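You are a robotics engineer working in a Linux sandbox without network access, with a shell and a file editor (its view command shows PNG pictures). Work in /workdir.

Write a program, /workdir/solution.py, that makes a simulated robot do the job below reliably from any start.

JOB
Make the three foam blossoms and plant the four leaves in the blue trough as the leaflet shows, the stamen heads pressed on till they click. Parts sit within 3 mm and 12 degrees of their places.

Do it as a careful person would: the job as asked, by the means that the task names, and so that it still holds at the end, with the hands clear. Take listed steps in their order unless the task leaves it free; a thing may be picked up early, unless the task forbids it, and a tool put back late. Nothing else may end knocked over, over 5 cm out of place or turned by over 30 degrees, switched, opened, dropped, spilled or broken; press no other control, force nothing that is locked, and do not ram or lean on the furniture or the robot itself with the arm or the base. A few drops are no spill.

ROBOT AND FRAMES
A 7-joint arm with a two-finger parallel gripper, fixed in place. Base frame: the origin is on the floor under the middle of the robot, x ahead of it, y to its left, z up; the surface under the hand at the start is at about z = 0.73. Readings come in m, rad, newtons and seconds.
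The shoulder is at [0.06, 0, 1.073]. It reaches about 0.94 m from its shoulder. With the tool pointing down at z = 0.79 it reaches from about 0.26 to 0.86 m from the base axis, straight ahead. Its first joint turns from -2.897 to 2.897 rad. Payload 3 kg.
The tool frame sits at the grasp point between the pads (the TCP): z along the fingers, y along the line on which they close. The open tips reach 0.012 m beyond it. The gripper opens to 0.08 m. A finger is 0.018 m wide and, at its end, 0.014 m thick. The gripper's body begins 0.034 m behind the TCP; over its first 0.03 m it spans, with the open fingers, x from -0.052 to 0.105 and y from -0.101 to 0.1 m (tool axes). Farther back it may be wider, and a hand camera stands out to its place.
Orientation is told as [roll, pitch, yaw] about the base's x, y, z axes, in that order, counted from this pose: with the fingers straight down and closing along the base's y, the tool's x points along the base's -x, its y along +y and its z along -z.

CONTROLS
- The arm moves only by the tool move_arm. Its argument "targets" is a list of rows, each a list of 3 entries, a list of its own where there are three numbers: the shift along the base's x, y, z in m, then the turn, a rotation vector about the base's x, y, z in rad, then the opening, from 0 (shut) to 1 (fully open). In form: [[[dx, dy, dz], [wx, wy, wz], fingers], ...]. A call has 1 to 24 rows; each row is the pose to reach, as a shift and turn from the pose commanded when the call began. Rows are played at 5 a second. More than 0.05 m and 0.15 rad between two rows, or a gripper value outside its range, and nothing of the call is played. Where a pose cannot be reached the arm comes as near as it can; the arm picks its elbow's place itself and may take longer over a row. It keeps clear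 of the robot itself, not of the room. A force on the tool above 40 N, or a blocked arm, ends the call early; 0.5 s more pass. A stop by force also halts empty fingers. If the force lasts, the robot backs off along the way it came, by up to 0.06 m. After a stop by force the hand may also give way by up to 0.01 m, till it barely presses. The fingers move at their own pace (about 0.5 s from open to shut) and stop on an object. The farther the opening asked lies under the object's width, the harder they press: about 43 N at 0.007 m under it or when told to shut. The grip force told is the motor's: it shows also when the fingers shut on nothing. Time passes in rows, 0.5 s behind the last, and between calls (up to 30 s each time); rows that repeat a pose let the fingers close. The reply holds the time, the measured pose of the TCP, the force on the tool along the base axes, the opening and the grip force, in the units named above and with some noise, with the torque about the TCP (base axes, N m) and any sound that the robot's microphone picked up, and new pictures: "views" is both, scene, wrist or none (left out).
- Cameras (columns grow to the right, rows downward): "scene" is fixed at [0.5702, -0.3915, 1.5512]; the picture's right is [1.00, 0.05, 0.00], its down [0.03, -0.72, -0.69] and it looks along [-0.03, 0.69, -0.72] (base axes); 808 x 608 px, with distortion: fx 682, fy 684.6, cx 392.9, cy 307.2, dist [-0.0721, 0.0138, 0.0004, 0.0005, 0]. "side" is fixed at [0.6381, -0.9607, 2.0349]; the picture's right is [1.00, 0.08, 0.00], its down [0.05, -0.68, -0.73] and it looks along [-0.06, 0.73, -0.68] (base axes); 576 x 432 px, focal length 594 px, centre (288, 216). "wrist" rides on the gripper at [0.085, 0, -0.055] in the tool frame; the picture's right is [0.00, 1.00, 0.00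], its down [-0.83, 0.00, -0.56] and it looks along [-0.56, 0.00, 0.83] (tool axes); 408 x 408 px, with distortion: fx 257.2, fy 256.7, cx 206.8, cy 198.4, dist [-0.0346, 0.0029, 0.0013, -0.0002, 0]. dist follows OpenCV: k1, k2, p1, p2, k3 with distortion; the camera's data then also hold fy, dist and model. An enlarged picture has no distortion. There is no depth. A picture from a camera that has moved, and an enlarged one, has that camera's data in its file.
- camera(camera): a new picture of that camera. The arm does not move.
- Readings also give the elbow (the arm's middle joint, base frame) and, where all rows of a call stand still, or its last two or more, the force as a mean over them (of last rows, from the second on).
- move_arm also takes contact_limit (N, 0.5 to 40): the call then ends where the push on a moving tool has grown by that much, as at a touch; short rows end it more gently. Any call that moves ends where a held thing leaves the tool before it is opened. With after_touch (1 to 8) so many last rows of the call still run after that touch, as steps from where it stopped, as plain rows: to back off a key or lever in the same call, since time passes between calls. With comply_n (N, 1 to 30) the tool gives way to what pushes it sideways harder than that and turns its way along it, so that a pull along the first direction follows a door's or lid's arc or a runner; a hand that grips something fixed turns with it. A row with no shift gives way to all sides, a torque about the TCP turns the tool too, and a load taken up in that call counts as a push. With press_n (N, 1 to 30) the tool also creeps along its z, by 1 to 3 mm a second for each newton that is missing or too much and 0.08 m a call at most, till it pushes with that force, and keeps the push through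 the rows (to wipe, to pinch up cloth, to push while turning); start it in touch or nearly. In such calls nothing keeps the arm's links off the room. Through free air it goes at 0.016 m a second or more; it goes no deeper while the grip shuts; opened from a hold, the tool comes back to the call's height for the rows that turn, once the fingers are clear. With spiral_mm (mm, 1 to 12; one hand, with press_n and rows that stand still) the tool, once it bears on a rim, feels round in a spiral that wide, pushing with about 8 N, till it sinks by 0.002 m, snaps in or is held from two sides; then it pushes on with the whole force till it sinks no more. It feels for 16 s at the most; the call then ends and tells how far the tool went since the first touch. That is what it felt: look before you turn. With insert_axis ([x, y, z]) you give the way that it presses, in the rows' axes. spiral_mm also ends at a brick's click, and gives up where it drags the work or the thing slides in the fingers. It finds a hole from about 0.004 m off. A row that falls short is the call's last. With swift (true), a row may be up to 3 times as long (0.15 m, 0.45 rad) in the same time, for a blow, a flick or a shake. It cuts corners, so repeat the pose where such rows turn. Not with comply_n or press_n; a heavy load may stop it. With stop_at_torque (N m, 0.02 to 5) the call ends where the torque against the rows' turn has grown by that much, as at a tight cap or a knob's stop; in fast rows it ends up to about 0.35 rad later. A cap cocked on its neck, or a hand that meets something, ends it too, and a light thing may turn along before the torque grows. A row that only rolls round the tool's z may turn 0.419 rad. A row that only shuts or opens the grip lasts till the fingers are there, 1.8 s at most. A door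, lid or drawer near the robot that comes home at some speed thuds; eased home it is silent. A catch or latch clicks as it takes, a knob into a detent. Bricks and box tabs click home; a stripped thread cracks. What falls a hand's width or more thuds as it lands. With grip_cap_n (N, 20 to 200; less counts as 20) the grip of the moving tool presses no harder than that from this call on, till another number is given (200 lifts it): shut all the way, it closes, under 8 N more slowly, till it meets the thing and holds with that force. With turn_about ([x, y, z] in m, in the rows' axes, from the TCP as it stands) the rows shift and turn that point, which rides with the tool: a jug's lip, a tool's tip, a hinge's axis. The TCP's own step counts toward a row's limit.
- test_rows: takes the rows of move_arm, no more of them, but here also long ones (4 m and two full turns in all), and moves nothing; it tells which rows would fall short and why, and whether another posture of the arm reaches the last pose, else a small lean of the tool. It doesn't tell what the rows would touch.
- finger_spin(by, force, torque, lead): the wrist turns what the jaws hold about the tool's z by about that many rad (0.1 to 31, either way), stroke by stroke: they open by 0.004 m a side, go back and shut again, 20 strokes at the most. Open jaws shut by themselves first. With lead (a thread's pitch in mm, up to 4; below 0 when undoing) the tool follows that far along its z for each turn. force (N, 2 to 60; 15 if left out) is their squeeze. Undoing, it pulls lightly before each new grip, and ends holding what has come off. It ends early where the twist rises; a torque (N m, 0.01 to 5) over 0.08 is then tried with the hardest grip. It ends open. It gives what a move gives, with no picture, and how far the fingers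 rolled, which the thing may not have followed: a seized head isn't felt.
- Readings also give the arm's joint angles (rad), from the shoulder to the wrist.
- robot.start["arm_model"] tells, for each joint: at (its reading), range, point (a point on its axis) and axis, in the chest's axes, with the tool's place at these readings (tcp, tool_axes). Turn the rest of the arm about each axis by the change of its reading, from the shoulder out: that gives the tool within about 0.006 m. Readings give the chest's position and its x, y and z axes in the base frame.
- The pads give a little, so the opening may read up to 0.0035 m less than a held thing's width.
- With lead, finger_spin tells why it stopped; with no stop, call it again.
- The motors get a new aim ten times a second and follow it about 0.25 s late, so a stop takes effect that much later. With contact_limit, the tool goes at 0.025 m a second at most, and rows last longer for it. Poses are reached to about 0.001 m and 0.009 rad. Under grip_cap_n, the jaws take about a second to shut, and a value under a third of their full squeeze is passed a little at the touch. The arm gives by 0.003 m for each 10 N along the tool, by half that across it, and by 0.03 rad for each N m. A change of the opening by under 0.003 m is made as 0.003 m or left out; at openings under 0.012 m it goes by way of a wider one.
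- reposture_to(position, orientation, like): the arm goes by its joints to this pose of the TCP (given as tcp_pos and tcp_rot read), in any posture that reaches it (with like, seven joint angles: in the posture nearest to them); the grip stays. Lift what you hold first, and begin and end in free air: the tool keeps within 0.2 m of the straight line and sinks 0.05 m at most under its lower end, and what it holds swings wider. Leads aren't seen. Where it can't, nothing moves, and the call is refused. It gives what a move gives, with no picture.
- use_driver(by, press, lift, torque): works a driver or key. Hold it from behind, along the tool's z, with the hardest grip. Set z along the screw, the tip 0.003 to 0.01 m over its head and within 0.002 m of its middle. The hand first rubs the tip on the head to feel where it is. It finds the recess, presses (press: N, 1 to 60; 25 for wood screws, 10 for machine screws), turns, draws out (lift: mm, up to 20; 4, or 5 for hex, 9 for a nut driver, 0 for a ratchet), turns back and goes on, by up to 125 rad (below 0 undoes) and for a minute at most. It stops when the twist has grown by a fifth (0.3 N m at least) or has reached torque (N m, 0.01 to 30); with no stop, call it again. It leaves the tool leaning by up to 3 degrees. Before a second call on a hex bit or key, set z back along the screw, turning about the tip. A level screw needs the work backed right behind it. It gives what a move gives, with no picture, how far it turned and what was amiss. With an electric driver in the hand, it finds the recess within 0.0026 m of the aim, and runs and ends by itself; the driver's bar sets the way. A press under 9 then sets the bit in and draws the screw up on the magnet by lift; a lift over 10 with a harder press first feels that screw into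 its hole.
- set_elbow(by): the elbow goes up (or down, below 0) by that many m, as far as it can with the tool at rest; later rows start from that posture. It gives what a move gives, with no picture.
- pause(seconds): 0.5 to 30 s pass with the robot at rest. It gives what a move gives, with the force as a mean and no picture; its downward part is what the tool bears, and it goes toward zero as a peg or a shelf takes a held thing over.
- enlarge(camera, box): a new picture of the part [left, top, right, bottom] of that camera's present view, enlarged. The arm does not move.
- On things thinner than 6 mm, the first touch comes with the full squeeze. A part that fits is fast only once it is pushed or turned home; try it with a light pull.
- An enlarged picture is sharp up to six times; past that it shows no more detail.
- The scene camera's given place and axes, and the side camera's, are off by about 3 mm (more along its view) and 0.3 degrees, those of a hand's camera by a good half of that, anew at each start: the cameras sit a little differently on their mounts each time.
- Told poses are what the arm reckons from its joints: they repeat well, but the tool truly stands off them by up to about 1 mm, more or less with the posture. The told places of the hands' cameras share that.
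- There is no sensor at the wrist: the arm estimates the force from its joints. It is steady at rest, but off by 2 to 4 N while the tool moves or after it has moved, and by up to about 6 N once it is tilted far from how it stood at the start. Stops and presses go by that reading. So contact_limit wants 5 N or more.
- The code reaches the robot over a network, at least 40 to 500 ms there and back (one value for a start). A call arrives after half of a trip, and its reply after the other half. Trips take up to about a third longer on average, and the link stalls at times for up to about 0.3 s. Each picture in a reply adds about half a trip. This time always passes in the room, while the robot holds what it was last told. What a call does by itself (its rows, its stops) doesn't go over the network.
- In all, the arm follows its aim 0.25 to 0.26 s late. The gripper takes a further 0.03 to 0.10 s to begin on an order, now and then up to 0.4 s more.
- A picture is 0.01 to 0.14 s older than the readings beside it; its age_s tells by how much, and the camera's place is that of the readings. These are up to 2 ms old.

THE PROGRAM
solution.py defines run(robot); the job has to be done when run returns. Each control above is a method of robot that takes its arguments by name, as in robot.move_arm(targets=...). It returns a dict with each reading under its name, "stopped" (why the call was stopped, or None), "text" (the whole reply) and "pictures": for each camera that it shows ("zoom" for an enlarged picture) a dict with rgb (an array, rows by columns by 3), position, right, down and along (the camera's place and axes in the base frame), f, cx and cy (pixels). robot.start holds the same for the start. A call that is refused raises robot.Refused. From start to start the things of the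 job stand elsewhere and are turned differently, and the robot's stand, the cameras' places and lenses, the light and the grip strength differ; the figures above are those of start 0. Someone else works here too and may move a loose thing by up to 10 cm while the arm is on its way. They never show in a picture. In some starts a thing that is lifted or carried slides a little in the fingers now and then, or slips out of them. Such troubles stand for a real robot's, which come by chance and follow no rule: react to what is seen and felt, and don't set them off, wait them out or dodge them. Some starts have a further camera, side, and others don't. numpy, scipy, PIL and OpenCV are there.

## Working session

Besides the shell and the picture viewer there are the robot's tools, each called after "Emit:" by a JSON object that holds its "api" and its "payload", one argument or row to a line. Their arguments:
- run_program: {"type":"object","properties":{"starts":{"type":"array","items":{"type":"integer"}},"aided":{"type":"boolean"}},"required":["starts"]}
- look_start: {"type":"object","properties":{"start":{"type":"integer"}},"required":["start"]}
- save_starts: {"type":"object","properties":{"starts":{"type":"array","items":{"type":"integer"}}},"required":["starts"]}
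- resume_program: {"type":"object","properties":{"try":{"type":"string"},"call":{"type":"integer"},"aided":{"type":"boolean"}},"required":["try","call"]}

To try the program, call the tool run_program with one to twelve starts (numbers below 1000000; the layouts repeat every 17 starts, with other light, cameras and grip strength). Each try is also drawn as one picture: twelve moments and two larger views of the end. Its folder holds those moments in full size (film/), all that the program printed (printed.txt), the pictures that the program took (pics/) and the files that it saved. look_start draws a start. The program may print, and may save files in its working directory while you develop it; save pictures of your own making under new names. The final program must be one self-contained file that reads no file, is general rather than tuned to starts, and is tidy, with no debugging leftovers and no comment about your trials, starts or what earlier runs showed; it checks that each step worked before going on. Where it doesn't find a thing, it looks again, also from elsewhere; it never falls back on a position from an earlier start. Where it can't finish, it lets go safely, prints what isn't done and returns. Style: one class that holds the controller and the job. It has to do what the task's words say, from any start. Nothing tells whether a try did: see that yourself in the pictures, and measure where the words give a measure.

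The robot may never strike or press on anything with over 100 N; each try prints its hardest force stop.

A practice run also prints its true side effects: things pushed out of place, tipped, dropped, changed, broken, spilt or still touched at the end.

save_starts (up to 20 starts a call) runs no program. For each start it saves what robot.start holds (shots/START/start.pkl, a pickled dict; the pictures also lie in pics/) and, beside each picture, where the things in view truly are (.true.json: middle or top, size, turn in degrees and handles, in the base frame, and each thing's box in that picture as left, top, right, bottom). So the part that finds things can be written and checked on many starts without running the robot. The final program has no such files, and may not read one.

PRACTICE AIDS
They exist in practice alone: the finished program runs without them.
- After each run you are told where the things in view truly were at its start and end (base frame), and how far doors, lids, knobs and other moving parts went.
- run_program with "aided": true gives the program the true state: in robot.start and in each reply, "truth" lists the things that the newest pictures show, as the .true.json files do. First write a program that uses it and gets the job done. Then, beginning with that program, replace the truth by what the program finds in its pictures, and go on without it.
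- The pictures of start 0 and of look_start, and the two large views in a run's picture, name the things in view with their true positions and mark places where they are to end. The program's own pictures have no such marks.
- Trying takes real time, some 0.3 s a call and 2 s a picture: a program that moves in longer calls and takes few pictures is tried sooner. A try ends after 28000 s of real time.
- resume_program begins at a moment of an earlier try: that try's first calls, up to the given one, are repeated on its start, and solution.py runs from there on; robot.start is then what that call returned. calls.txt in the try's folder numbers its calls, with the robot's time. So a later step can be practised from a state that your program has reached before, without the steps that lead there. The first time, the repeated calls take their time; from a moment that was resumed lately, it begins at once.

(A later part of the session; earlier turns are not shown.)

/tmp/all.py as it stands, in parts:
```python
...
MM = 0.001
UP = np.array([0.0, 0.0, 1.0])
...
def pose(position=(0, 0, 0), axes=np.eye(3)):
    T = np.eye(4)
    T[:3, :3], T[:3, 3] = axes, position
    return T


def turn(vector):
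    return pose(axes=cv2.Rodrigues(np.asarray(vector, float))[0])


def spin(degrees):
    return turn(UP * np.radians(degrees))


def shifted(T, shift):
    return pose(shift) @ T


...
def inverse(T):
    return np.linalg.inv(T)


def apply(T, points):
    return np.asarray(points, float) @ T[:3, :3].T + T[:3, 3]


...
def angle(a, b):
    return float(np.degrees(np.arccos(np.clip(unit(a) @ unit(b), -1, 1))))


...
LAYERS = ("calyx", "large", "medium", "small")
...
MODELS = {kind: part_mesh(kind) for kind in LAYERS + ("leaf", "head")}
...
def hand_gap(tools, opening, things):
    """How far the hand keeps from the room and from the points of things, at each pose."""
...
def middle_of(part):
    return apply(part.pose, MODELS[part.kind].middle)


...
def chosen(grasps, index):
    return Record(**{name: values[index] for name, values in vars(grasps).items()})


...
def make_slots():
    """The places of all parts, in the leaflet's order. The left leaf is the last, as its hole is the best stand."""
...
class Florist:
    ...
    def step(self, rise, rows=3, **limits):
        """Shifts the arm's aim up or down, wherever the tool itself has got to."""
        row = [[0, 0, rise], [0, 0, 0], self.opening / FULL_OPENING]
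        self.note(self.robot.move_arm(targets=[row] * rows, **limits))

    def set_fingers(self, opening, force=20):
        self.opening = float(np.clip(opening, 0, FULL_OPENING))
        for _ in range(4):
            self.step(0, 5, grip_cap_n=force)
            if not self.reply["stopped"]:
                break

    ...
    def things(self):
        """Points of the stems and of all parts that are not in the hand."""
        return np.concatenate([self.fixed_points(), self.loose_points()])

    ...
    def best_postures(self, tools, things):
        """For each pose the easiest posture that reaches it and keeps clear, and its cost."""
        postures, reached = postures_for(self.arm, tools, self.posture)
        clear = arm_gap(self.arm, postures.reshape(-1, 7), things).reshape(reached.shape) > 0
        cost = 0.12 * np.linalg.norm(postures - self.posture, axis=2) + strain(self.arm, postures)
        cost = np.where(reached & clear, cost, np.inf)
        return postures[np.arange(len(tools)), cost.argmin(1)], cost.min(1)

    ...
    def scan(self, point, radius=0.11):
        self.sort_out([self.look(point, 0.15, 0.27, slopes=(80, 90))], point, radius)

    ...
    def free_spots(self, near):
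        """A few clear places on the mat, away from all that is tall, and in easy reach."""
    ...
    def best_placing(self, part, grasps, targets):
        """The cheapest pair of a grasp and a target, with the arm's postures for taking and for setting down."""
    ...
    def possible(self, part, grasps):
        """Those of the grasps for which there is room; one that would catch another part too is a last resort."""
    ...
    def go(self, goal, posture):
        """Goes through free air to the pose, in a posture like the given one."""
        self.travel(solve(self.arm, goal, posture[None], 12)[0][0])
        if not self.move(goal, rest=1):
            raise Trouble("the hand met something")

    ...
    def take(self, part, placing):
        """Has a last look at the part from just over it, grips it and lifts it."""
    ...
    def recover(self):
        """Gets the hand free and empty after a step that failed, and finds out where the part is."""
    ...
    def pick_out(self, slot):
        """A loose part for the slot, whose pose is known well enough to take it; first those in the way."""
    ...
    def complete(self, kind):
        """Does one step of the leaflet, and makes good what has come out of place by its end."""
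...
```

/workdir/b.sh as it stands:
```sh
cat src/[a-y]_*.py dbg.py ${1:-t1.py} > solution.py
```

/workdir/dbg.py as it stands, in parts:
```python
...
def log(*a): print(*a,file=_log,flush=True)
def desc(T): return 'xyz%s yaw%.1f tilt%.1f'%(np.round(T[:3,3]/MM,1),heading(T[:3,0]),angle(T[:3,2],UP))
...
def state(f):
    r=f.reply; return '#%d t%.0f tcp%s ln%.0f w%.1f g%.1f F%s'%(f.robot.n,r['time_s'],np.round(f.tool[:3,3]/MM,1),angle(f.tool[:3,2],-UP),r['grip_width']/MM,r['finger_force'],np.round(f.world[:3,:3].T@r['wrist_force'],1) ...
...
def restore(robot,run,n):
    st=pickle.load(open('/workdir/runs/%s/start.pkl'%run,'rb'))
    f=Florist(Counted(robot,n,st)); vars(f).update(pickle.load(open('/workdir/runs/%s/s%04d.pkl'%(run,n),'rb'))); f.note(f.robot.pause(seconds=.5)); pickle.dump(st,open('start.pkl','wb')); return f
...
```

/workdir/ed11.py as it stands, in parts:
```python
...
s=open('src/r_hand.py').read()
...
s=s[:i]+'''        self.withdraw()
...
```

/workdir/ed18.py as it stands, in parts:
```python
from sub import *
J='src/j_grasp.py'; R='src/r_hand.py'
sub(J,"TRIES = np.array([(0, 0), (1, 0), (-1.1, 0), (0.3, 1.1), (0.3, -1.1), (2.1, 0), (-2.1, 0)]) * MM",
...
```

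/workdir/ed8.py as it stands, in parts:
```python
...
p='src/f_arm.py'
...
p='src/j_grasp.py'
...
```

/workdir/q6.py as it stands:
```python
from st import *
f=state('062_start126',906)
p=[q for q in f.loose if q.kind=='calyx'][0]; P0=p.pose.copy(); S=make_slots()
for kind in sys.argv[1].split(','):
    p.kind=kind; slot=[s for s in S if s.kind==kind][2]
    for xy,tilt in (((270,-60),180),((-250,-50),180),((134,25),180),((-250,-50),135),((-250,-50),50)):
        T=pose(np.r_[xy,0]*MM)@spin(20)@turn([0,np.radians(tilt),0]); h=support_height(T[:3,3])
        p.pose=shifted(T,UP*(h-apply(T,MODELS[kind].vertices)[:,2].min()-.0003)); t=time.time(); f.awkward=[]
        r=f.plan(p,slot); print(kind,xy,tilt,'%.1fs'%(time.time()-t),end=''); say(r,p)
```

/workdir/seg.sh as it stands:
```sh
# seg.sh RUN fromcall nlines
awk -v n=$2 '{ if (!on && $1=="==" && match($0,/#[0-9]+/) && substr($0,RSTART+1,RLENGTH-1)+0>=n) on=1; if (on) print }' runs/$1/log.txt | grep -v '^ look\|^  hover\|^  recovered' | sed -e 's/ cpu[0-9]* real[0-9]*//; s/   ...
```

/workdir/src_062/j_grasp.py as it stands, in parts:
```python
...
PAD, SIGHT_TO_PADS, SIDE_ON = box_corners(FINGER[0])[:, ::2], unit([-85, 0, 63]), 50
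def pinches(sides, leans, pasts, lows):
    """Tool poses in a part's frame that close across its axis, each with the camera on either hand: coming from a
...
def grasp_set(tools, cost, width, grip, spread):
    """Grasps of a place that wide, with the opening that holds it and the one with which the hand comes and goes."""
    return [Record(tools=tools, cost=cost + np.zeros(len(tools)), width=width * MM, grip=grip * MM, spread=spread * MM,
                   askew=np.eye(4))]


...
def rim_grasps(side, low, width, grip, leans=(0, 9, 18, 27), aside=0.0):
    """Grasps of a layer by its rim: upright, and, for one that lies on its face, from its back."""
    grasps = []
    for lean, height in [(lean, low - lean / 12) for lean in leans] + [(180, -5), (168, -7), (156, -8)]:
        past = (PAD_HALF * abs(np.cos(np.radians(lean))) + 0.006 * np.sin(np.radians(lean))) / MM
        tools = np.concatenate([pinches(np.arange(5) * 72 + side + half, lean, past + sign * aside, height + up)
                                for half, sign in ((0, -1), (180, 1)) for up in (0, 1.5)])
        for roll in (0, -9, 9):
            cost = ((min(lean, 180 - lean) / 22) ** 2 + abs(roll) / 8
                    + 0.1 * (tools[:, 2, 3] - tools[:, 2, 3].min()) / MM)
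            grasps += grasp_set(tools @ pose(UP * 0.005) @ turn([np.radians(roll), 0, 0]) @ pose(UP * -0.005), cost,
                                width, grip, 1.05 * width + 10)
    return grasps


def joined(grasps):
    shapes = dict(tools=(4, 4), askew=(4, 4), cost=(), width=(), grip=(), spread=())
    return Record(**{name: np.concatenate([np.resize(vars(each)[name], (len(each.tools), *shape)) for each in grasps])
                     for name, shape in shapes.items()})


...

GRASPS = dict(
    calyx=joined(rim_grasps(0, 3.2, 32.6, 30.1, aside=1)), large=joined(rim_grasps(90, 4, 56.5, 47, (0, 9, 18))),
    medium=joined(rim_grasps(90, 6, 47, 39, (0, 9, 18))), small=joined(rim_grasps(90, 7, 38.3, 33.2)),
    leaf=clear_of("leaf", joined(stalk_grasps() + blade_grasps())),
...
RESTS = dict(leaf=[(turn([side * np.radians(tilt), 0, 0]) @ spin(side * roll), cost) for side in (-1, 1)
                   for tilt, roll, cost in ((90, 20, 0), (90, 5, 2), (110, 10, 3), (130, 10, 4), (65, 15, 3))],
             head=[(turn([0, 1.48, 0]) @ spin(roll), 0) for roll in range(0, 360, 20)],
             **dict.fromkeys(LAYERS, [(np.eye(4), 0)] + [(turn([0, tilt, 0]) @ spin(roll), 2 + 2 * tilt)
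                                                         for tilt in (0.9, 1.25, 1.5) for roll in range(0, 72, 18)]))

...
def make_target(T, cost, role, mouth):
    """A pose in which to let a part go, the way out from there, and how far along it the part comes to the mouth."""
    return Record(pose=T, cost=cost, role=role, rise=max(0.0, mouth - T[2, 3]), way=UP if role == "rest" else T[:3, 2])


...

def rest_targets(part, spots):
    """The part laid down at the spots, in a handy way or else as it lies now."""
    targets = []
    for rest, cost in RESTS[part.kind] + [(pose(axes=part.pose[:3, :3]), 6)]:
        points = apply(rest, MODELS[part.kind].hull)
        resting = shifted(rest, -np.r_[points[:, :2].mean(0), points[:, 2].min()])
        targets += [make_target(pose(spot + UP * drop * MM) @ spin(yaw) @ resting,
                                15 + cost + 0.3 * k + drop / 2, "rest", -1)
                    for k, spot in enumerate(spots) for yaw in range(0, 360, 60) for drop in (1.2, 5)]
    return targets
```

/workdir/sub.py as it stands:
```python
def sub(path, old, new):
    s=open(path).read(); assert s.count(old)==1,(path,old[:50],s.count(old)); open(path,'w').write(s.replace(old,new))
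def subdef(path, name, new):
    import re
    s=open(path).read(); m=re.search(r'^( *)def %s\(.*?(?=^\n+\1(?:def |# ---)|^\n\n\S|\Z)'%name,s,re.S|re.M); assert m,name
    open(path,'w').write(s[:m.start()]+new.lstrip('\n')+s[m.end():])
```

```bash
cd /workdir && export OMP_NUM_THREADS=1 OPENBLAS_NUM_THREADS=1 && cat > ed20.py <<'P'
from sub import *
subdef('src/j_grasp.py','rest_targets','''
def rest_targets(part, spots):
    """The part laid down at the spots, in a handy way or else as it lies now; which gains little for a layer
    that lies on its face."""
    targets, face_down = [], part.kind in LAYERS and part.pose[2, 2] < -0.3
    for rest, cost in RESTS[part.kind] + [(pose(axes=part.pose[:3, :3]), 20 if face_down else 6)]:
        points = apply(rest, MODELS[part.kind].hull)
        resting = shifted(rest, -np.r_[points[:, :2].mean(0), points[:, 2].min()])
        targets += [make_target(pose(spot + UP * drop * MM) @ spin(yaw) @ resting,
                                15 + cost + 0.3 * k + drop / 2, "rest", -1)
                    for k, spot in enumerate(spots) for yaw in range(0, 360, 60)
                    for drop in (1.2, 5, 10, 16)[:2 + 2 * face_down]]
    return targets
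''')
sub('src/j_grasp.py','''for tilt in (0.9, 1.25, 1.5) for roll in range(0, 72, 18)]))''','''for tilt in (0.9, 1.25, 1.5) for roll in range(0, 72, 18)]))''')
P
python3 ed20.py; python3 q6.py calyx,large,medium,small
```

```text
calyx (270, -60) 180 1.8s  -> rest xyz[-334. -146.   -8.] yaw147 tilt86 c34.9 th154 ln26 w33 [-3.5  2.4 -3.7]
calyx (-250, -50) 180 1.1s  -> rest xyz[-330. -140.  -27.] yaw-100 tilt180 c37.7 th180 ln0 w33 [-0.6 -0.2 -1.2]
calyx (134, 25) 180 1.1s  -> rest xyz[-334. -146.  -14.] yaw60 tilt86 c32.1 th146 ln34 w33 [ 4.4 -0.2 -3.7]
calyx (-250, -50) 135 0.5s  -> rest xyz[-325. -138.  -21.] yaw20 tilt135 c36.9 th168 ln33 w33 [-0.2  0.  -0.3]
calyx (-250, -50) 50 0.4s  -> home xyz[95. 22. 32.] yaw144 tilt0 c3.6 th28 ln25 w33 [-1.7  0.8 17.1]
large (270, -60) 180 0.4s  -> rest xyz[269.  20. -27.] yaw-160 tilt180 c35.7 th180 ln0 w56 [-0.  0.  0.]
large (-250, -50) 180 0.4s  -> rest xyz[-329. -140.  -27.] yaw-40 tilt180 c35.9 th180 ln0 w56 [ 0. -0.  0.]
large (134, 25) 180 0.5s  -> rest xyz[269. -60. -18.] yaw-160 tilt180 c41.8 th171 ln9 w56 [-0.2 -0.7  0.1]
large (-250, -50) 135 0.5s  -> rest xyz[-332. -144.   -6.] yaw60 tilt86 c26.8 th154 ln20 w56 [-2.5  0.   0.2]
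large (-250, -50) 50 4.1s  -> rest xyz[-329. -140.  -39.] yaw0 tilt0 c17.9 th29 ln27 w58 [-6.5  4.4 15.5]
medium (270, -60) 180 0.4s  -> rest xyz[270.  20. -25.] yaw-160 tilt180 c35.7 th180 ln0 w47 [-0.  0.  0.]
medium (-250, -50) 180 0.4s  -> rest xyz[-330. -140.  -25.] yaw-40 tilt180 c35.9 th180 ln0 w47 [ 0. -0.  0.]
medium (134, 25) 180 0.5s  -> rest xyz[270. -60. -25.] yaw-100 tilt180 c35.8 th180 ln0 w47 [0. 0. 0.]
medium (-250, -50) 135 0.6s  -> rest xyz[-333. -145.   -6.] yaw60 tilt86 c29.3 th154 ln20 w47 [-2.5  0.   0.2]
medium (-250, -50) 50 5.8s  -> rest xyz[-330. -140.  -39.] yaw0 tilt0 c17.3 th41 ln11 w48 [ 2.5 -0.4 17.5]
small (270, -60) 180 0.6s  -> rest xyz[270.  20. -24.] yaw-160 tilt180 c35.7 th180 ln0 w38 [ 0. -0.  0.]
small (-250, -50) 180 0.4s  -> rest xyz[-330. -140.  -24.] yaw-100 tilt180 c35.9 th180 ln0 w38 [ 0. -0.  0.]
small (134, 25) 180 0.5s  -> rest xyz[-333. -145.   -6.] yaw144 tilt86 c33.3 th154 ln26 w38 [-2.1  1.5  0.2]
small (-250, -50) 135 0.7s  -> rest xyz[-333. -145.   -5.] yaw60 tilt86 c32.3 th154 ln20 w38 [-2.5  0.   0.2]
small (-250, -50) 50 6.3s  -> rest xyz[-330. -140.  -39.] yaw60 tilt0 c17.5 th50 ln0 w40 [-1.6 -0.2 17.2]
```

```bash
cd /workdir && export OMP_NUM_THREADS=1 OPENBLAS_NUM_THREADS=1 && cat > ed20.py <<'P'
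from sub import *
subdef('src/j_grasp.py','rest_targets','''
def rest_targets(part, spots):
    """The part laid down at the spots, in a handy way or else as it lies now. That gains little for a layer that lies
    on its face: the hand rather leans far over, for which it needs height, and lets it go on its edge."""
    targets, face_down = [], part.kind in LAYERS and part.pose[2, 2] < -0.3
    for rest, cost in RESTS[part.kind] + [(pose(axes=part.pose[:3, :3]), 40 if face_down else 6)]:
        points = apply(rest, MODELS[part.kind].hull)
        resting = shifted(rest, -np.r_[points[:, :2].mean(0), points[:, 2].min()])
        targets += [make_target(pose(spot + UP * drop * MM) @ spin(yaw) @ resting,
                                15 + cost + 0.3 * k + drop / 2, "rest", -1)
                    for k, spot in enumerate(spots) for yaw in range(0, 360, 60)
                    for drop in ((2, 10, 18, 26, 36, 48) if face_down else (1.2, 5))]
    return targets
''')
sub('src/j_grasp.py','''                                                         for tilt in (0.9, 1.25, 1.5) for roll in range(0, 72, 18)]))''','''                                                         for tilt in (0.9, 1.25, 1.5, 1.65)
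                                                         for roll in range(0, 72, 18)]))''')
sub('src/j_grasp.py','''[(180, -5), (168, -7), (156, -8)]''','''[(180, -5), (168, -8.4), (156, -10.7)]''')
sub('src/j_grasp.py','''GRASPS = dict(
    calyx=joined(rim_grasps(0, 3.2, 32.6, 30.1, aside=1)), large=joined(rim_grasps(90, 4, 56.5, 47, (0, 9, 18))),
''','''def hub_grasps():
    """Grasps of a calyx that lies on its face."""
    tools = np.concatenate([pinches(np.arange(0, 360, 18), lean, past, 7 - extent)
                            for lean, past, extent in ((160, 13, 22), (145, 13.7, 24), (130, 12.8, 24.3))])
    return grasp_set(tools, 1, 15.1, 11.5, 24)


GRASPS = dict(
    calyx=joined(rim_grasps(0, 3.2, 32.6, 30.1, aside=1) + hub_grasps()),
    large=joined(rim_grasps(90, 4, 56.5, 47, (0, 9, 18))),
''')
P
python3 ed20.py; python3 q6.py calyx,large,medium,small; cat > q7.py <<'P'
from dev import *
for lean,past,extent in ((160, 13, 22), (145, 13.7, 24), (130, 12.8, 24.3)):
    T=pinches(0,lean,past,7-extent)[0]; print(lean,np.round(apply(T,np.insert(PAD,1,0,1))[:,::2]/MM,1).tolist())
P
python3 q7.py
```

```text
calyx (270, -60) 180 0.7s  -> rest xyz[274.  14.  -4.] yaw-60 tilt95 c32.5 th160 ln20 w15 [ 0.7 -0.  -7.3]
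calyx (-250, -50) 180 0.7s  -> rest xyz[-334. -146.   25.] yaw153 tilt95 c50.0 th145 ln35 w15 [ 0.   0.4 -7.9]
calyx (134, 25) 180 0.4s  -> rest xyz[277. -60. -20.] yaw-0 tilt95 c23.9 th145 ln35 w15 [-0.4  0.  -7.9]
calyx (-250, -50) 135 0.4s  -> rest xyz[-326. -134.  -22.] yaw-42 tilt86 c23.0 th130 ln14 w15 [-1.9  0.6 -7.4]
calyx (-250, -50) 50 0.3s  -> home xyz[95. 22. 32.] yaw144 tilt0 c3.6 th28 ln25 w33 [-1.7  0.8 17.1]
large (270, -60) 180 0.4s  -> rest xyz[272.  15.  -8.] yaw-136 tilt95 c24.3 th156 ln24 w56 [-2.3  0.8 -2.6]
large (-250, -50) 180 0.5s  -> rest xyz[-333. -144.   16.] yaw164 tilt95 c36.0 th180 ln0 w56 [-0.  0.  0.]
large (134, 25) 180 0.4s  -> rest xyz[272.  15.  -8.] yaw-136 tilt95 c24.6 th156 ln24 w56 [-2.3  0.8 -2.6]
large (-250, -50) 135 0.4s  -> rest xyz[-335. -140.   -7.] yaw180 tilt95 c24.2 th156 ln23 w56 [-2.3 -0.8 -2.6]
large (-250, -50) 50 3.7s  -> rest xyz[-329. -140.  -39.] yaw0 tilt0 c17.9 th29 ln27 w58 [-6.5  4.4 15.5]
medium (270, -60) 180 0.5s  -> rest xyz[273.  15. -12.] yaw-136 tilt95 c24.3 th156 ln24 w47 [-2.3  0.8 -2.6]
medium (-250, -50) 180 0.9s  -> rest xyz[-333. -145.   22.] yaw164 tilt95 c41.0 th180 ln0 w47 [ 0. -0.  0.]
medium (134, 25) 180 0.4s  -> rest xyz[273.  15. -12.] yaw-136 tilt95 c24.6 th156 ln24 w47 [-2.3  0.8 -2.6]
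medium (-250, -50) 135 0.4s  -> rest xyz[-333. -145.  -12.] yaw164 tilt95 c24.3 th156 ln23 w47 [-2.3  0.8 -2.6]
medium (-250, -50) 50 5.3s  -> rest xyz[-330. -140.  -39.] yaw0 tilt0 c17.3 th41 ln11 w48 [ 2.5 -0.4 17.5]
small (270, -60) 180 0.7s  -> rest xyz[273.  15.  -9.] yaw-136 tilt95 c28.3 th156 ln24 w38 [-2.3  0.8 -2.6]
small (-250, -50) 180 0.9s  -> rest xyz[-333. -145.   17.] yaw164 tilt95 c40.9 th180 ln0 w38 [ 0. -0.  0.]
small (134, 25) 180 0.6s  -> rest xyz[-333. -145.  -17.] yaw164 tilt95 c26.2 th154 ln26 w38 [-2.5  0.  -2.5]
small (-250, -50) 135 0.6s  -> rest xyz[-333. -145.  -16.] yaw-120 tilt95 c25.2 th154 ln20 w38 [-2.5 -0.  -2.5]
small (-250, -50) 50 6.2s  -> rest xyz[-330. -140.  -39.] yaw60 tilt0 c17.5 th50 ln0 w40 [-1.6 -0.2 17.2]
160 [[-7.2, -15.0], [-13.0, 1.0], [9.3, -9.0], [3.4, 7.0], [-7.2, -15.0], [-13.0, 1.0], [9.3, -9.0], [3.4, 7.0]]
145 [[-3.9, -17.0], [-13.7, -3.1], [10.4, -7.0], [0.6, 7.0], [-3.9, -17.0], [-13.7, -3.1], [10.4, -7.0], [0.6, 7.0]]
130 [[0.2, -17.3], [-12.8, -6.4], [11.5, -3.9], [-1.6, 7.0], [0.2, -17.3], [-12.8, -6.4], [11.5, -3.9], [-1.6, 7.0]]
```

```bash
cd /workdir && cat t5.py; cat > t6.py <<'P'
def overturn(f,kind):
    for _ in range(4):
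        slot=[s for s in make_slots() if s.kind==kind][0]
        part=f.pick_out(slot); log('OVERTURN',desc(part.pose))
        if part.pose[2,2]<-.3: return part
        G=f.possible(part,GRASPS[kind]); G=chosen(G,np.flatnonzero(np.array([17<angle(t[:3,2],-UP)<40 for t in G.tools])))
        placing=f.best_placing(part,G,rest_targets(part,f.free_spots(middle_of(part))))
        f.take(part,placing)
        spot=f.free_spots(np.array([.27,-.03,-.04]))[0]
        tools=np.array([pose(spot+UP*h)@spin(y)@turn([0,t,0])@spin(r)@inverse(part.in_hand) for h in (.06,.075,.09) for y in range(0,360,30) for t in (2.0,2.15) for r in range(0,360,18)])
        tools=tools[(tools[:,2,2]<.2)]; tools=tools[hand_gap(tools,.07,f.things())>.005]
        post,cost=f.best_postures(tools,f.things()); cost+=tools[:,2,3]*30
        f.go(tools[cost.argmin()],post[cost.argmin()]); f.set_fingers(part.grasp.spread); f.held=None; f.step(.04); f.scan(spot)
        near=[p for p in f.loose if p.kind==kind and np.linalg.norm(middle_of(p)-spot)<.09]
        log('  dropped',[desc(p.pose) for p in near])
        if near and near[0].pose[2,2]<-.3: return near[0]
def run(robot):
    f=restore(robot,'062_start126',906); f.awkward=[]
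    f.complete('calyx')
    for kind in ('large','medium','small'):
        try: overturn(f,kind)
        except Trouble as e: log('overturn failed',e); f.recover()
        f.complete(kind)
    log('END',len(f.planted),state(f))
P
sh b.sh t6.py; python3 -c "import solution"
```

```text
def run(robot):
    f=restore(robot,'055_start102',1094); carry_on(f,("large",))
    for kind in ("head",):
        part=max([p for p in f.loose if p.kind==kind],key=lambda p:np.linalg.norm((middle_of(p)-f.arm.points[0])[:2]))
        P=f.arm.points[0].copy(); log(kind,'R',np.linalg.norm((middle_of(part)-P)[:2]),desc(part.pose))
        try: f.rake(part)
        except Trouble: pass
```

Emit:
{"api": "resume_program", "payload": {
  "try": "062_start126",
  "call": 906
}}

```text
start 126: the program crashed; ended at 1407 s after 111 calls; force stops 0; side effects: blossom large is still touched; picture: runs/063_start126/film.png
truly, at the start (base frame, m): calyx middle [0.366, 0.493, 0.742], turned -31.0 degrees; large petal layer middle [0.211, 0.775, 0.736], turned -78.0 degrees; medium petal layer middle [0.334, 0.385, 0.743], turned -9.0 degrees; small petal layer middle [0.586, 0.535, 0.744], turned -71.0 degrees; calyx middle [0.395, 0.599, 0.742], turned 114.0 degrees; large petal layer middle [0.198, 0.646, 0.742], turned -61.0 degrees; medium petal layer middle [0.25, 0.436, 0.737], turned 61.0 degrees; small petal layer middle [0.432, 0.36, 0.744], turned -2.0 degrees; calyx middle [0.456, 0.653, 0.742], turned -154.0 degrees; large petal layer middle [0.293, 0.623, 0.742], turned -61.0 degrees; medium petal layer middle [0.388, 0.687, 0.743], turned 14.0 degrees; small petal layer middle [0.495, 0.297, 0.744], turned 23.0 degrees; leaf pick middle [0.529, 0.128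, 0.724], turned -101.0 degrees; leaf pick middle [0.621, 0.279, 0.748], turned -106.0 degrees; leaf pick middle [0.828, 0.29, 0.751], turned 83.0 degrees; leaf pick middle [0.775, 0.354, 0.739], turned -25.0 degrees
truly, at the end (base frame, m): calyx middle [0.557, 0.455, 0.83], turned -47.0 degrees; large petal layer middle [0.211, 0.775, 0.736], turned -78.0 degrees; medium petal layer middle [0.334, 0.385, 0.743], turned -9.0 degrees; small petal layer middle [0.264, 0.545, 0.744], turned -57.0 degrees; calyx middle [0.489, 0.526, 0.812], turned 101.0 degrees; large petal layer middle [0.198, 0.646, 0.742], turned -61.0 degrees; medium petal layer middle [0.25, 0.436, 0.737], turned 62.0 degrees; small petal layer middle [0.432, 0.36, 0.744], turned -2.0 degrees; calyx middle [0.621, 0.389, 0.812], turned 173.0 degrees; large petal layer middle [0.293, 0.621, 0.788], turned -61.0 degrees; medium petal layer middle [0.388, 0.687, 0.743], turned 14.0 degrees; small petal layer middle [0.495, 0.297, 0.744], turned 23.0 degrees; leaf pick middle [0.465, 0.439, 0.779], turned -150.0 degrees; leaf pick middle [0.612, 0.306, 0.779], turned -80.0 degrees; leaf pick middle [0.406, 0.513, 0.779], turned 172.0 degrees; leaf pick middle [0.538, 0.366, 0.779], turned -120.0 degrees
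Traceback (most recent call last):
  File "solution.py", line 2450, in run
    try: overturn(f,kind)
         ~~~~~~~~^^^^^^^^
  File "solution.py", line 2442, in overturn
    f.go(tools[cost.argmin()],post[cost.argmin()]); f.set_fingers(part.grasp.spread); f.held=None; f.step(.04); f.scan(spot)
               ~~~~~~~~~~~^^
ValueError: attempt to get argmin of an empty sequence
```

```bash
cd /workdir && sh seg.sh 063_start126 900 40
```

```text
== calyx of blossom 3 #907 ln11 w39.5 g0.1 F[-1.2 -0.2 0.4]
 plan 0.6s xyz[269.4 -60.3 -28.6] yaw9.0 tilt179.8 -> rest xyz[-333.6 -146.2 -5.2] yaw163.7 tilt94.5 c32.6 G [0.6 -0.2 -7.3] th160 ln20 w15
 grip #926 ln20 w12.6 g3.3 F[-0.5 0.5 2.2]
 held moved1.6 [3.2 0.1 6.1] xyz[270.3 -60.4 16.9] yaw12.2 tilt179.5 fit0.81 n35 sq0.10 d003 #930 ln20 w12.6 g2.9 F[-1. -1. -0.4]
 held moved3.5 [5.7 0.1 4. ] xyz[-333.9 -147.3 6.9] yaw159.8 tilt93.2 fit0.89 n29 sq0.12 d004 #937 ln65 w12.3 g3.5 F[-0.2 1.6 4.5]
 held moved0.5 [5.6 0. 4.1] xyz[-333.7 -146.4 3.4] yaw162.2 tilt94.1 fit0.84 n35 sq0.10 d005 #942 ln64 w12.6 g3.5 F[-0.4 0.7 4.6]
 lower True #944 ln63 w12.6 g2.7 F[0.4 1.7 5. ]
== calyx of blossom 3 #947 ln63 w24.5 g0.0 F[0. 2.8 3.1]
 plan 0.4s xyz[-331.3 -159.3 -39.9] yaw37.7 tilt1.1 -> home xyz[95. 22. 31.5] yaw0.0 tilt0.0 c0.2 G [1. 0. 15.2] th0 ln1 w33
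 stop 962  5: the held thing left the tool
 grip #963 ln1 w30.1 g2.2 F[-1.6 -0.8 1.9]
 held moved0.8 [-0.9 -0. 15.3] xyz[-330.8 -160.4 5.3] yaw35.1 tilt0.6 fit0.78 n35 sq0.01 d008 #967 ln1 w30.1 g1.9 F[-1.7 0.1 0. ]
 held moved0.3 [-0.9 -0.1 15.2] xyz[95.5 21.4 78.9] yaw-0.1 tilt0.6 fit0.81 n35 sq0.01 d009 #972 ln2 w30.1 g1.7 F[-1.2 0.5 0.6]
 slack [0.2 -0.3 -0.2] fit0.94
 held moved0.5 [-1. -0.1 15.1] xyz[95.1 21.5 65.2] yaw0.0 tilt1.3 fit0.79 n35 sq0.01 d010 #977 ln1 w30.1 g1.4 F[-1.3 0.6 1.4]
 lower True #978 ln1 w30.1 g1.6 F[-1. -0.3 2.4]
 slack [0.2 -0.2 0.1] fit0.96
 SITS d1.5 a0.2/1.6 xyz[96. 21.2 30.7] yaw1.6 tilt0.2 fit0.94 n6 d011
 review calyx of blossom 1 #984
 slack [0. 0.6 -0.1] fit0.98
 SITS d0.8 a0.5/1.7 xyz[-95.2 22.8 29.9] yaw1.7 tilt0.5 fit0.92 n6 d012
 review calyx of blossom 2 #990
 slack [0.1 0.1 0.1] fit0.96
 SITS d0.8 a1.0/1.5 xyz[0.8 21.8 48.2] yaw-1.5 tilt1.0 fit0.94 n6 d013
 review calyx of blossom 3 #996
 slack [0. -0.2 0.2] fit0.98
 SITS d1.3 a1.6/1.9 xyz[95.7 21.1 30.6] yaw1.9 tilt1.6 fit0.95 n6 d014
== large petal layer of blossom 1 #1002 ln17 w44.1 g0.1 F[-1.7 -0.3 1.2]
OVERTURN xyz[-304.5 -46.6 -40. ] yaw-16.4 tilt0.0
 stop 1012  5: the held thing left the tool
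 grip #1013 ln18 w46.9 g2.4 F[-0.6 -0.1 2.3]
 held moved3.2 [-5.3 1.2 17.2] xyz[-303.9 -48.2 3.4] yaw-16.1 tilt1.7 fit0.87 n1 sq0.13 d015 #1017 ln18 w46.9 g3.1 F[-0.6 -0.6 0.5]
```

```bash
cd /workdir && sed -i 's/for h in (.06,.075,.09)/for h in (.07,.09,.11,.13)/; s/tools\[:,2,2\]<.2)/tools[:,2,2]<.45)/' t6.py && python3 - <<'P'
s=open('t6.py').read()
s=s.replace("""    f=restore(robot,'062_start126',906); f.awkward=[]
    f.complete('calyx')
""","""    f=restore(robot,'063_start126',1002); f.awkward=[]
""").replace("except Trouble as e: log('overturn","except (Trouble,ValueError) as e: log('overturn")
open('t6.py','w').write(s)
P
sh b.sh t6.py; ls runs/063_start126/s1*.pkl; tail -3 runs/063_start126/calls.txt | cut -c1-100; head -2 runs/063_start126/calls.txt | cut -c1-100
```

```text
runs/063_start126/s1002.pkl
1015 1405.1 s move_arm
1016 1406.7 s move_arm
1017 1406.9 s enlarge
1 0.2 s camera
2 4.2 s reposture_to
```

Emit:
{"api": "resume_program", "payload": {
  "try": "063_start126",
  "call": 1002
}}

```text
start 126: the program ran to its end; ended at 2337 s after 705 calls; force stops 0; side effects: none; picture: runs/064_start126/film.png
truly, at the start (base frame, m): calyx middle [0.366, 0.493, 0.742], turned -31.0 degrees; large petal layer middle [0.211, 0.775, 0.736], turned -78.0 degrees; medium petal layer middle [0.334, 0.385, 0.743], turned -9.0 degrees; small petal layer middle [0.586, 0.535, 0.744], turned -71.0 degrees; calyx middle [0.395, 0.599, 0.742], turned 114.0 degrees; large petal layer middle [0.198, 0.646, 0.742], turned -61.0 degrees; medium petal layer middle [0.25, 0.436, 0.737], turned 61.0 degrees; small petal layer middle [0.432, 0.36, 0.744], turned -2.0 degrees; calyx middle [0.456, 0.653, 0.742], turned -154.0 degrees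; large petal layer middle [0.293, 0.623, 0.742], turned -61.0 degrees; medium petal layer middle [0.388, 0.687, 0.743], turned 14.0 degrees; small petal layer middle [0.495, 0.297, 0.744], turned 23.0 degrees; leaf pick middle [0.529, 0.128, 0.724], turned -101.0 degrees; leaf pick middle [0.621, 0.279, 0.748], turned -106.0 degrees; leaf pick middle [0.828, 0.29, 0.751], turned 83.0 degrees; leaf pick middle [0.775, 0.354, 0.739], turned -25.0 degrees
truly, at the end (base frame, m): calyx middle [0.557, 0.455, 0.83], turned -47.0 degrees; large petal layer middle [0.623, 0.389, 0.824], turned -46.0 degrees; medium petal layer middle [0.557, 0.457, 0.85], turned -8.0 degrees; small petal layer middle [0.49, 0.525, 0.84], turned 98.0 degrees; calyx middle [0.489, 0.526, 0.812], turned 101.0 degrees; large petal layer middle [0.49, 0.525, 0.824], turned 28.0 degrees; medium petal layer middle [0.624, 0.389, 0.832], turned -8.0 degrees; small petal layer middle [0.623, 0.388, 0.84], turned -117.0 degrees; calyx middle [0.621, 0.39, 0.812], turned 165.0 degrees; large petal layer middle [0.555, 0.456, 0.842], turned 171.0 degrees; medium petal layer middle [0.491, 0.524, 0.832], turned -8.0 degrees; small petal layer middle [0.557, 0.458, 0.858], turned 30.0 degrees; leaf pick middle [0.465, 0.439, 0.779], turned -150.0 degrees; leaf pick middle [0.612, 0.306, 0.779], turned -80.0 degrees; leaf pick middle [0.406, 0.513, 0.779], turned 172.0 degrees; leaf pick middle [0.538, 0.366, 0.779], turned -120.0 degrees
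```

```bash
cd /workdir; sh ev.sh 064_start126; grep -n "OVERTURN\|dropped\|overturn\|!!" runs/064_start126/log.txt | cut -c1-150; grep " plan" runs/064_start126/log.txt | sed 's/  */ /g' | grep "tilt1[0-9][0-9].* ->" | cut -c1-170
```

```text
064_start126  la1#1003:*,*,,*,Hh= + la3#1168:H[is not in the fi],Rr,.0.3/0/6,Rr,Hh=... me1#1349:[is not in the fi],Hh= me2#1398:H^h= +... sm1#1497:*,,*,*,Hh= sm2#1631:H^h= +... END 16 #1707 t
2:OVERTURN xyz[-304.5  -46.6  -40. ] yaw-16.4 tilt0.0
8:  dropped ['xyz[261.8 -45.1 -38.7] yaw68.1 tilt2.2']
10:OVERTURN xyz[-387.9  -96.8  -40. ] yaw-15.5 tilt0.0
16:  dropped ['xyz[-314.1  -33.2  -39.4] yaw10.0 tilt1.0']
18:OVERTURN xyz[-314.1  -33.2  -40. ] yaw10.0 tilt0.0
23:  dropped ['xyz[-312.4  -34.2  -38.7] yaw3.3 tilt4.6']
25:OVERTURN xyz[-312.4  -34.2  -40. ] yaw3.3 tilt0.0
31:  dropped ['xyz[-322.7  -28.9  -39.1] yaw-12.1 tilt0.8']
61:  !! travel the large petal layer is not in the fingers | #1185 t1643 tcp[ 40.   34.9 175.4] ln1 w47.3 g0.0 F[-0.9  0.1  2.4] 
114:OVERTURN xyz[-281.9   65.   -40. ] yaw-13.1 tilt0.0
117:  !! study_held the medium petal layer is not in the fingers | #1365 t1879 tcp[-279.7   64.    22.5] ln18 w37.8 g0.1 F[-2.1 -1.   0.6] fit0.89 n1 
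118:overturn failed the medium petal layer is not in the fingers
169:OVERTURN xyz[ -20.2 -135.2  -40. ] yaw43.1 tilt0.0
174:  dropped ['xyz[267.  -44.1 -39. ] yaw-0.3 tilt2.0']
176:OVERTURN xyz[-269.5 -121.3  -40. ] yaw60.2 tilt0.0
180:  dropped ['xyz[-211.8 -101.8  -39.2] yaw26.8 tilt3.1']
182:OVERTURN xyz[-211.8 -101.8  -40. ] yaw26.8 tilt0.0
187:  dropped ['xyz[-251.8 -126.8  -38.7] yaw46.9 tilt1.1']
189:OVERTURN xyz[-251.8 -126.8  -40. ] yaw46.9 tilt0.0
194:  dropped ['xyz[-231.2 -120.   -39.1] yaw3.8 tilt1.5']
 plan 0.6s xyz[121.8 -2.4 20.3] yaw5.1 tilt158.1 -> rest xyz[-308.3 -59.1 -17.5] yaw-54.9 tilt158.1 c58.1 G [ 1.4 2. -2.6] th156 ln8 w56
 plan 0.5s xyz[-308.3 -60.3 -27.1] yaw134.8 tilt180.0 -> rest xyz[-372.7 -124.4 -8.3] yaw163.7 tilt94.5 c24.2 G [-2.3 0.8 -2.6] th156 ln24 w56
```

```bash
cd /workdir && awk 'length>120' src/*.py; cp -r src src_065 && sh b.sh && python3 -c "import solution"; df -h . | tail -1
```

```text
/dev/vda        252G   19G   63G  24% /
```

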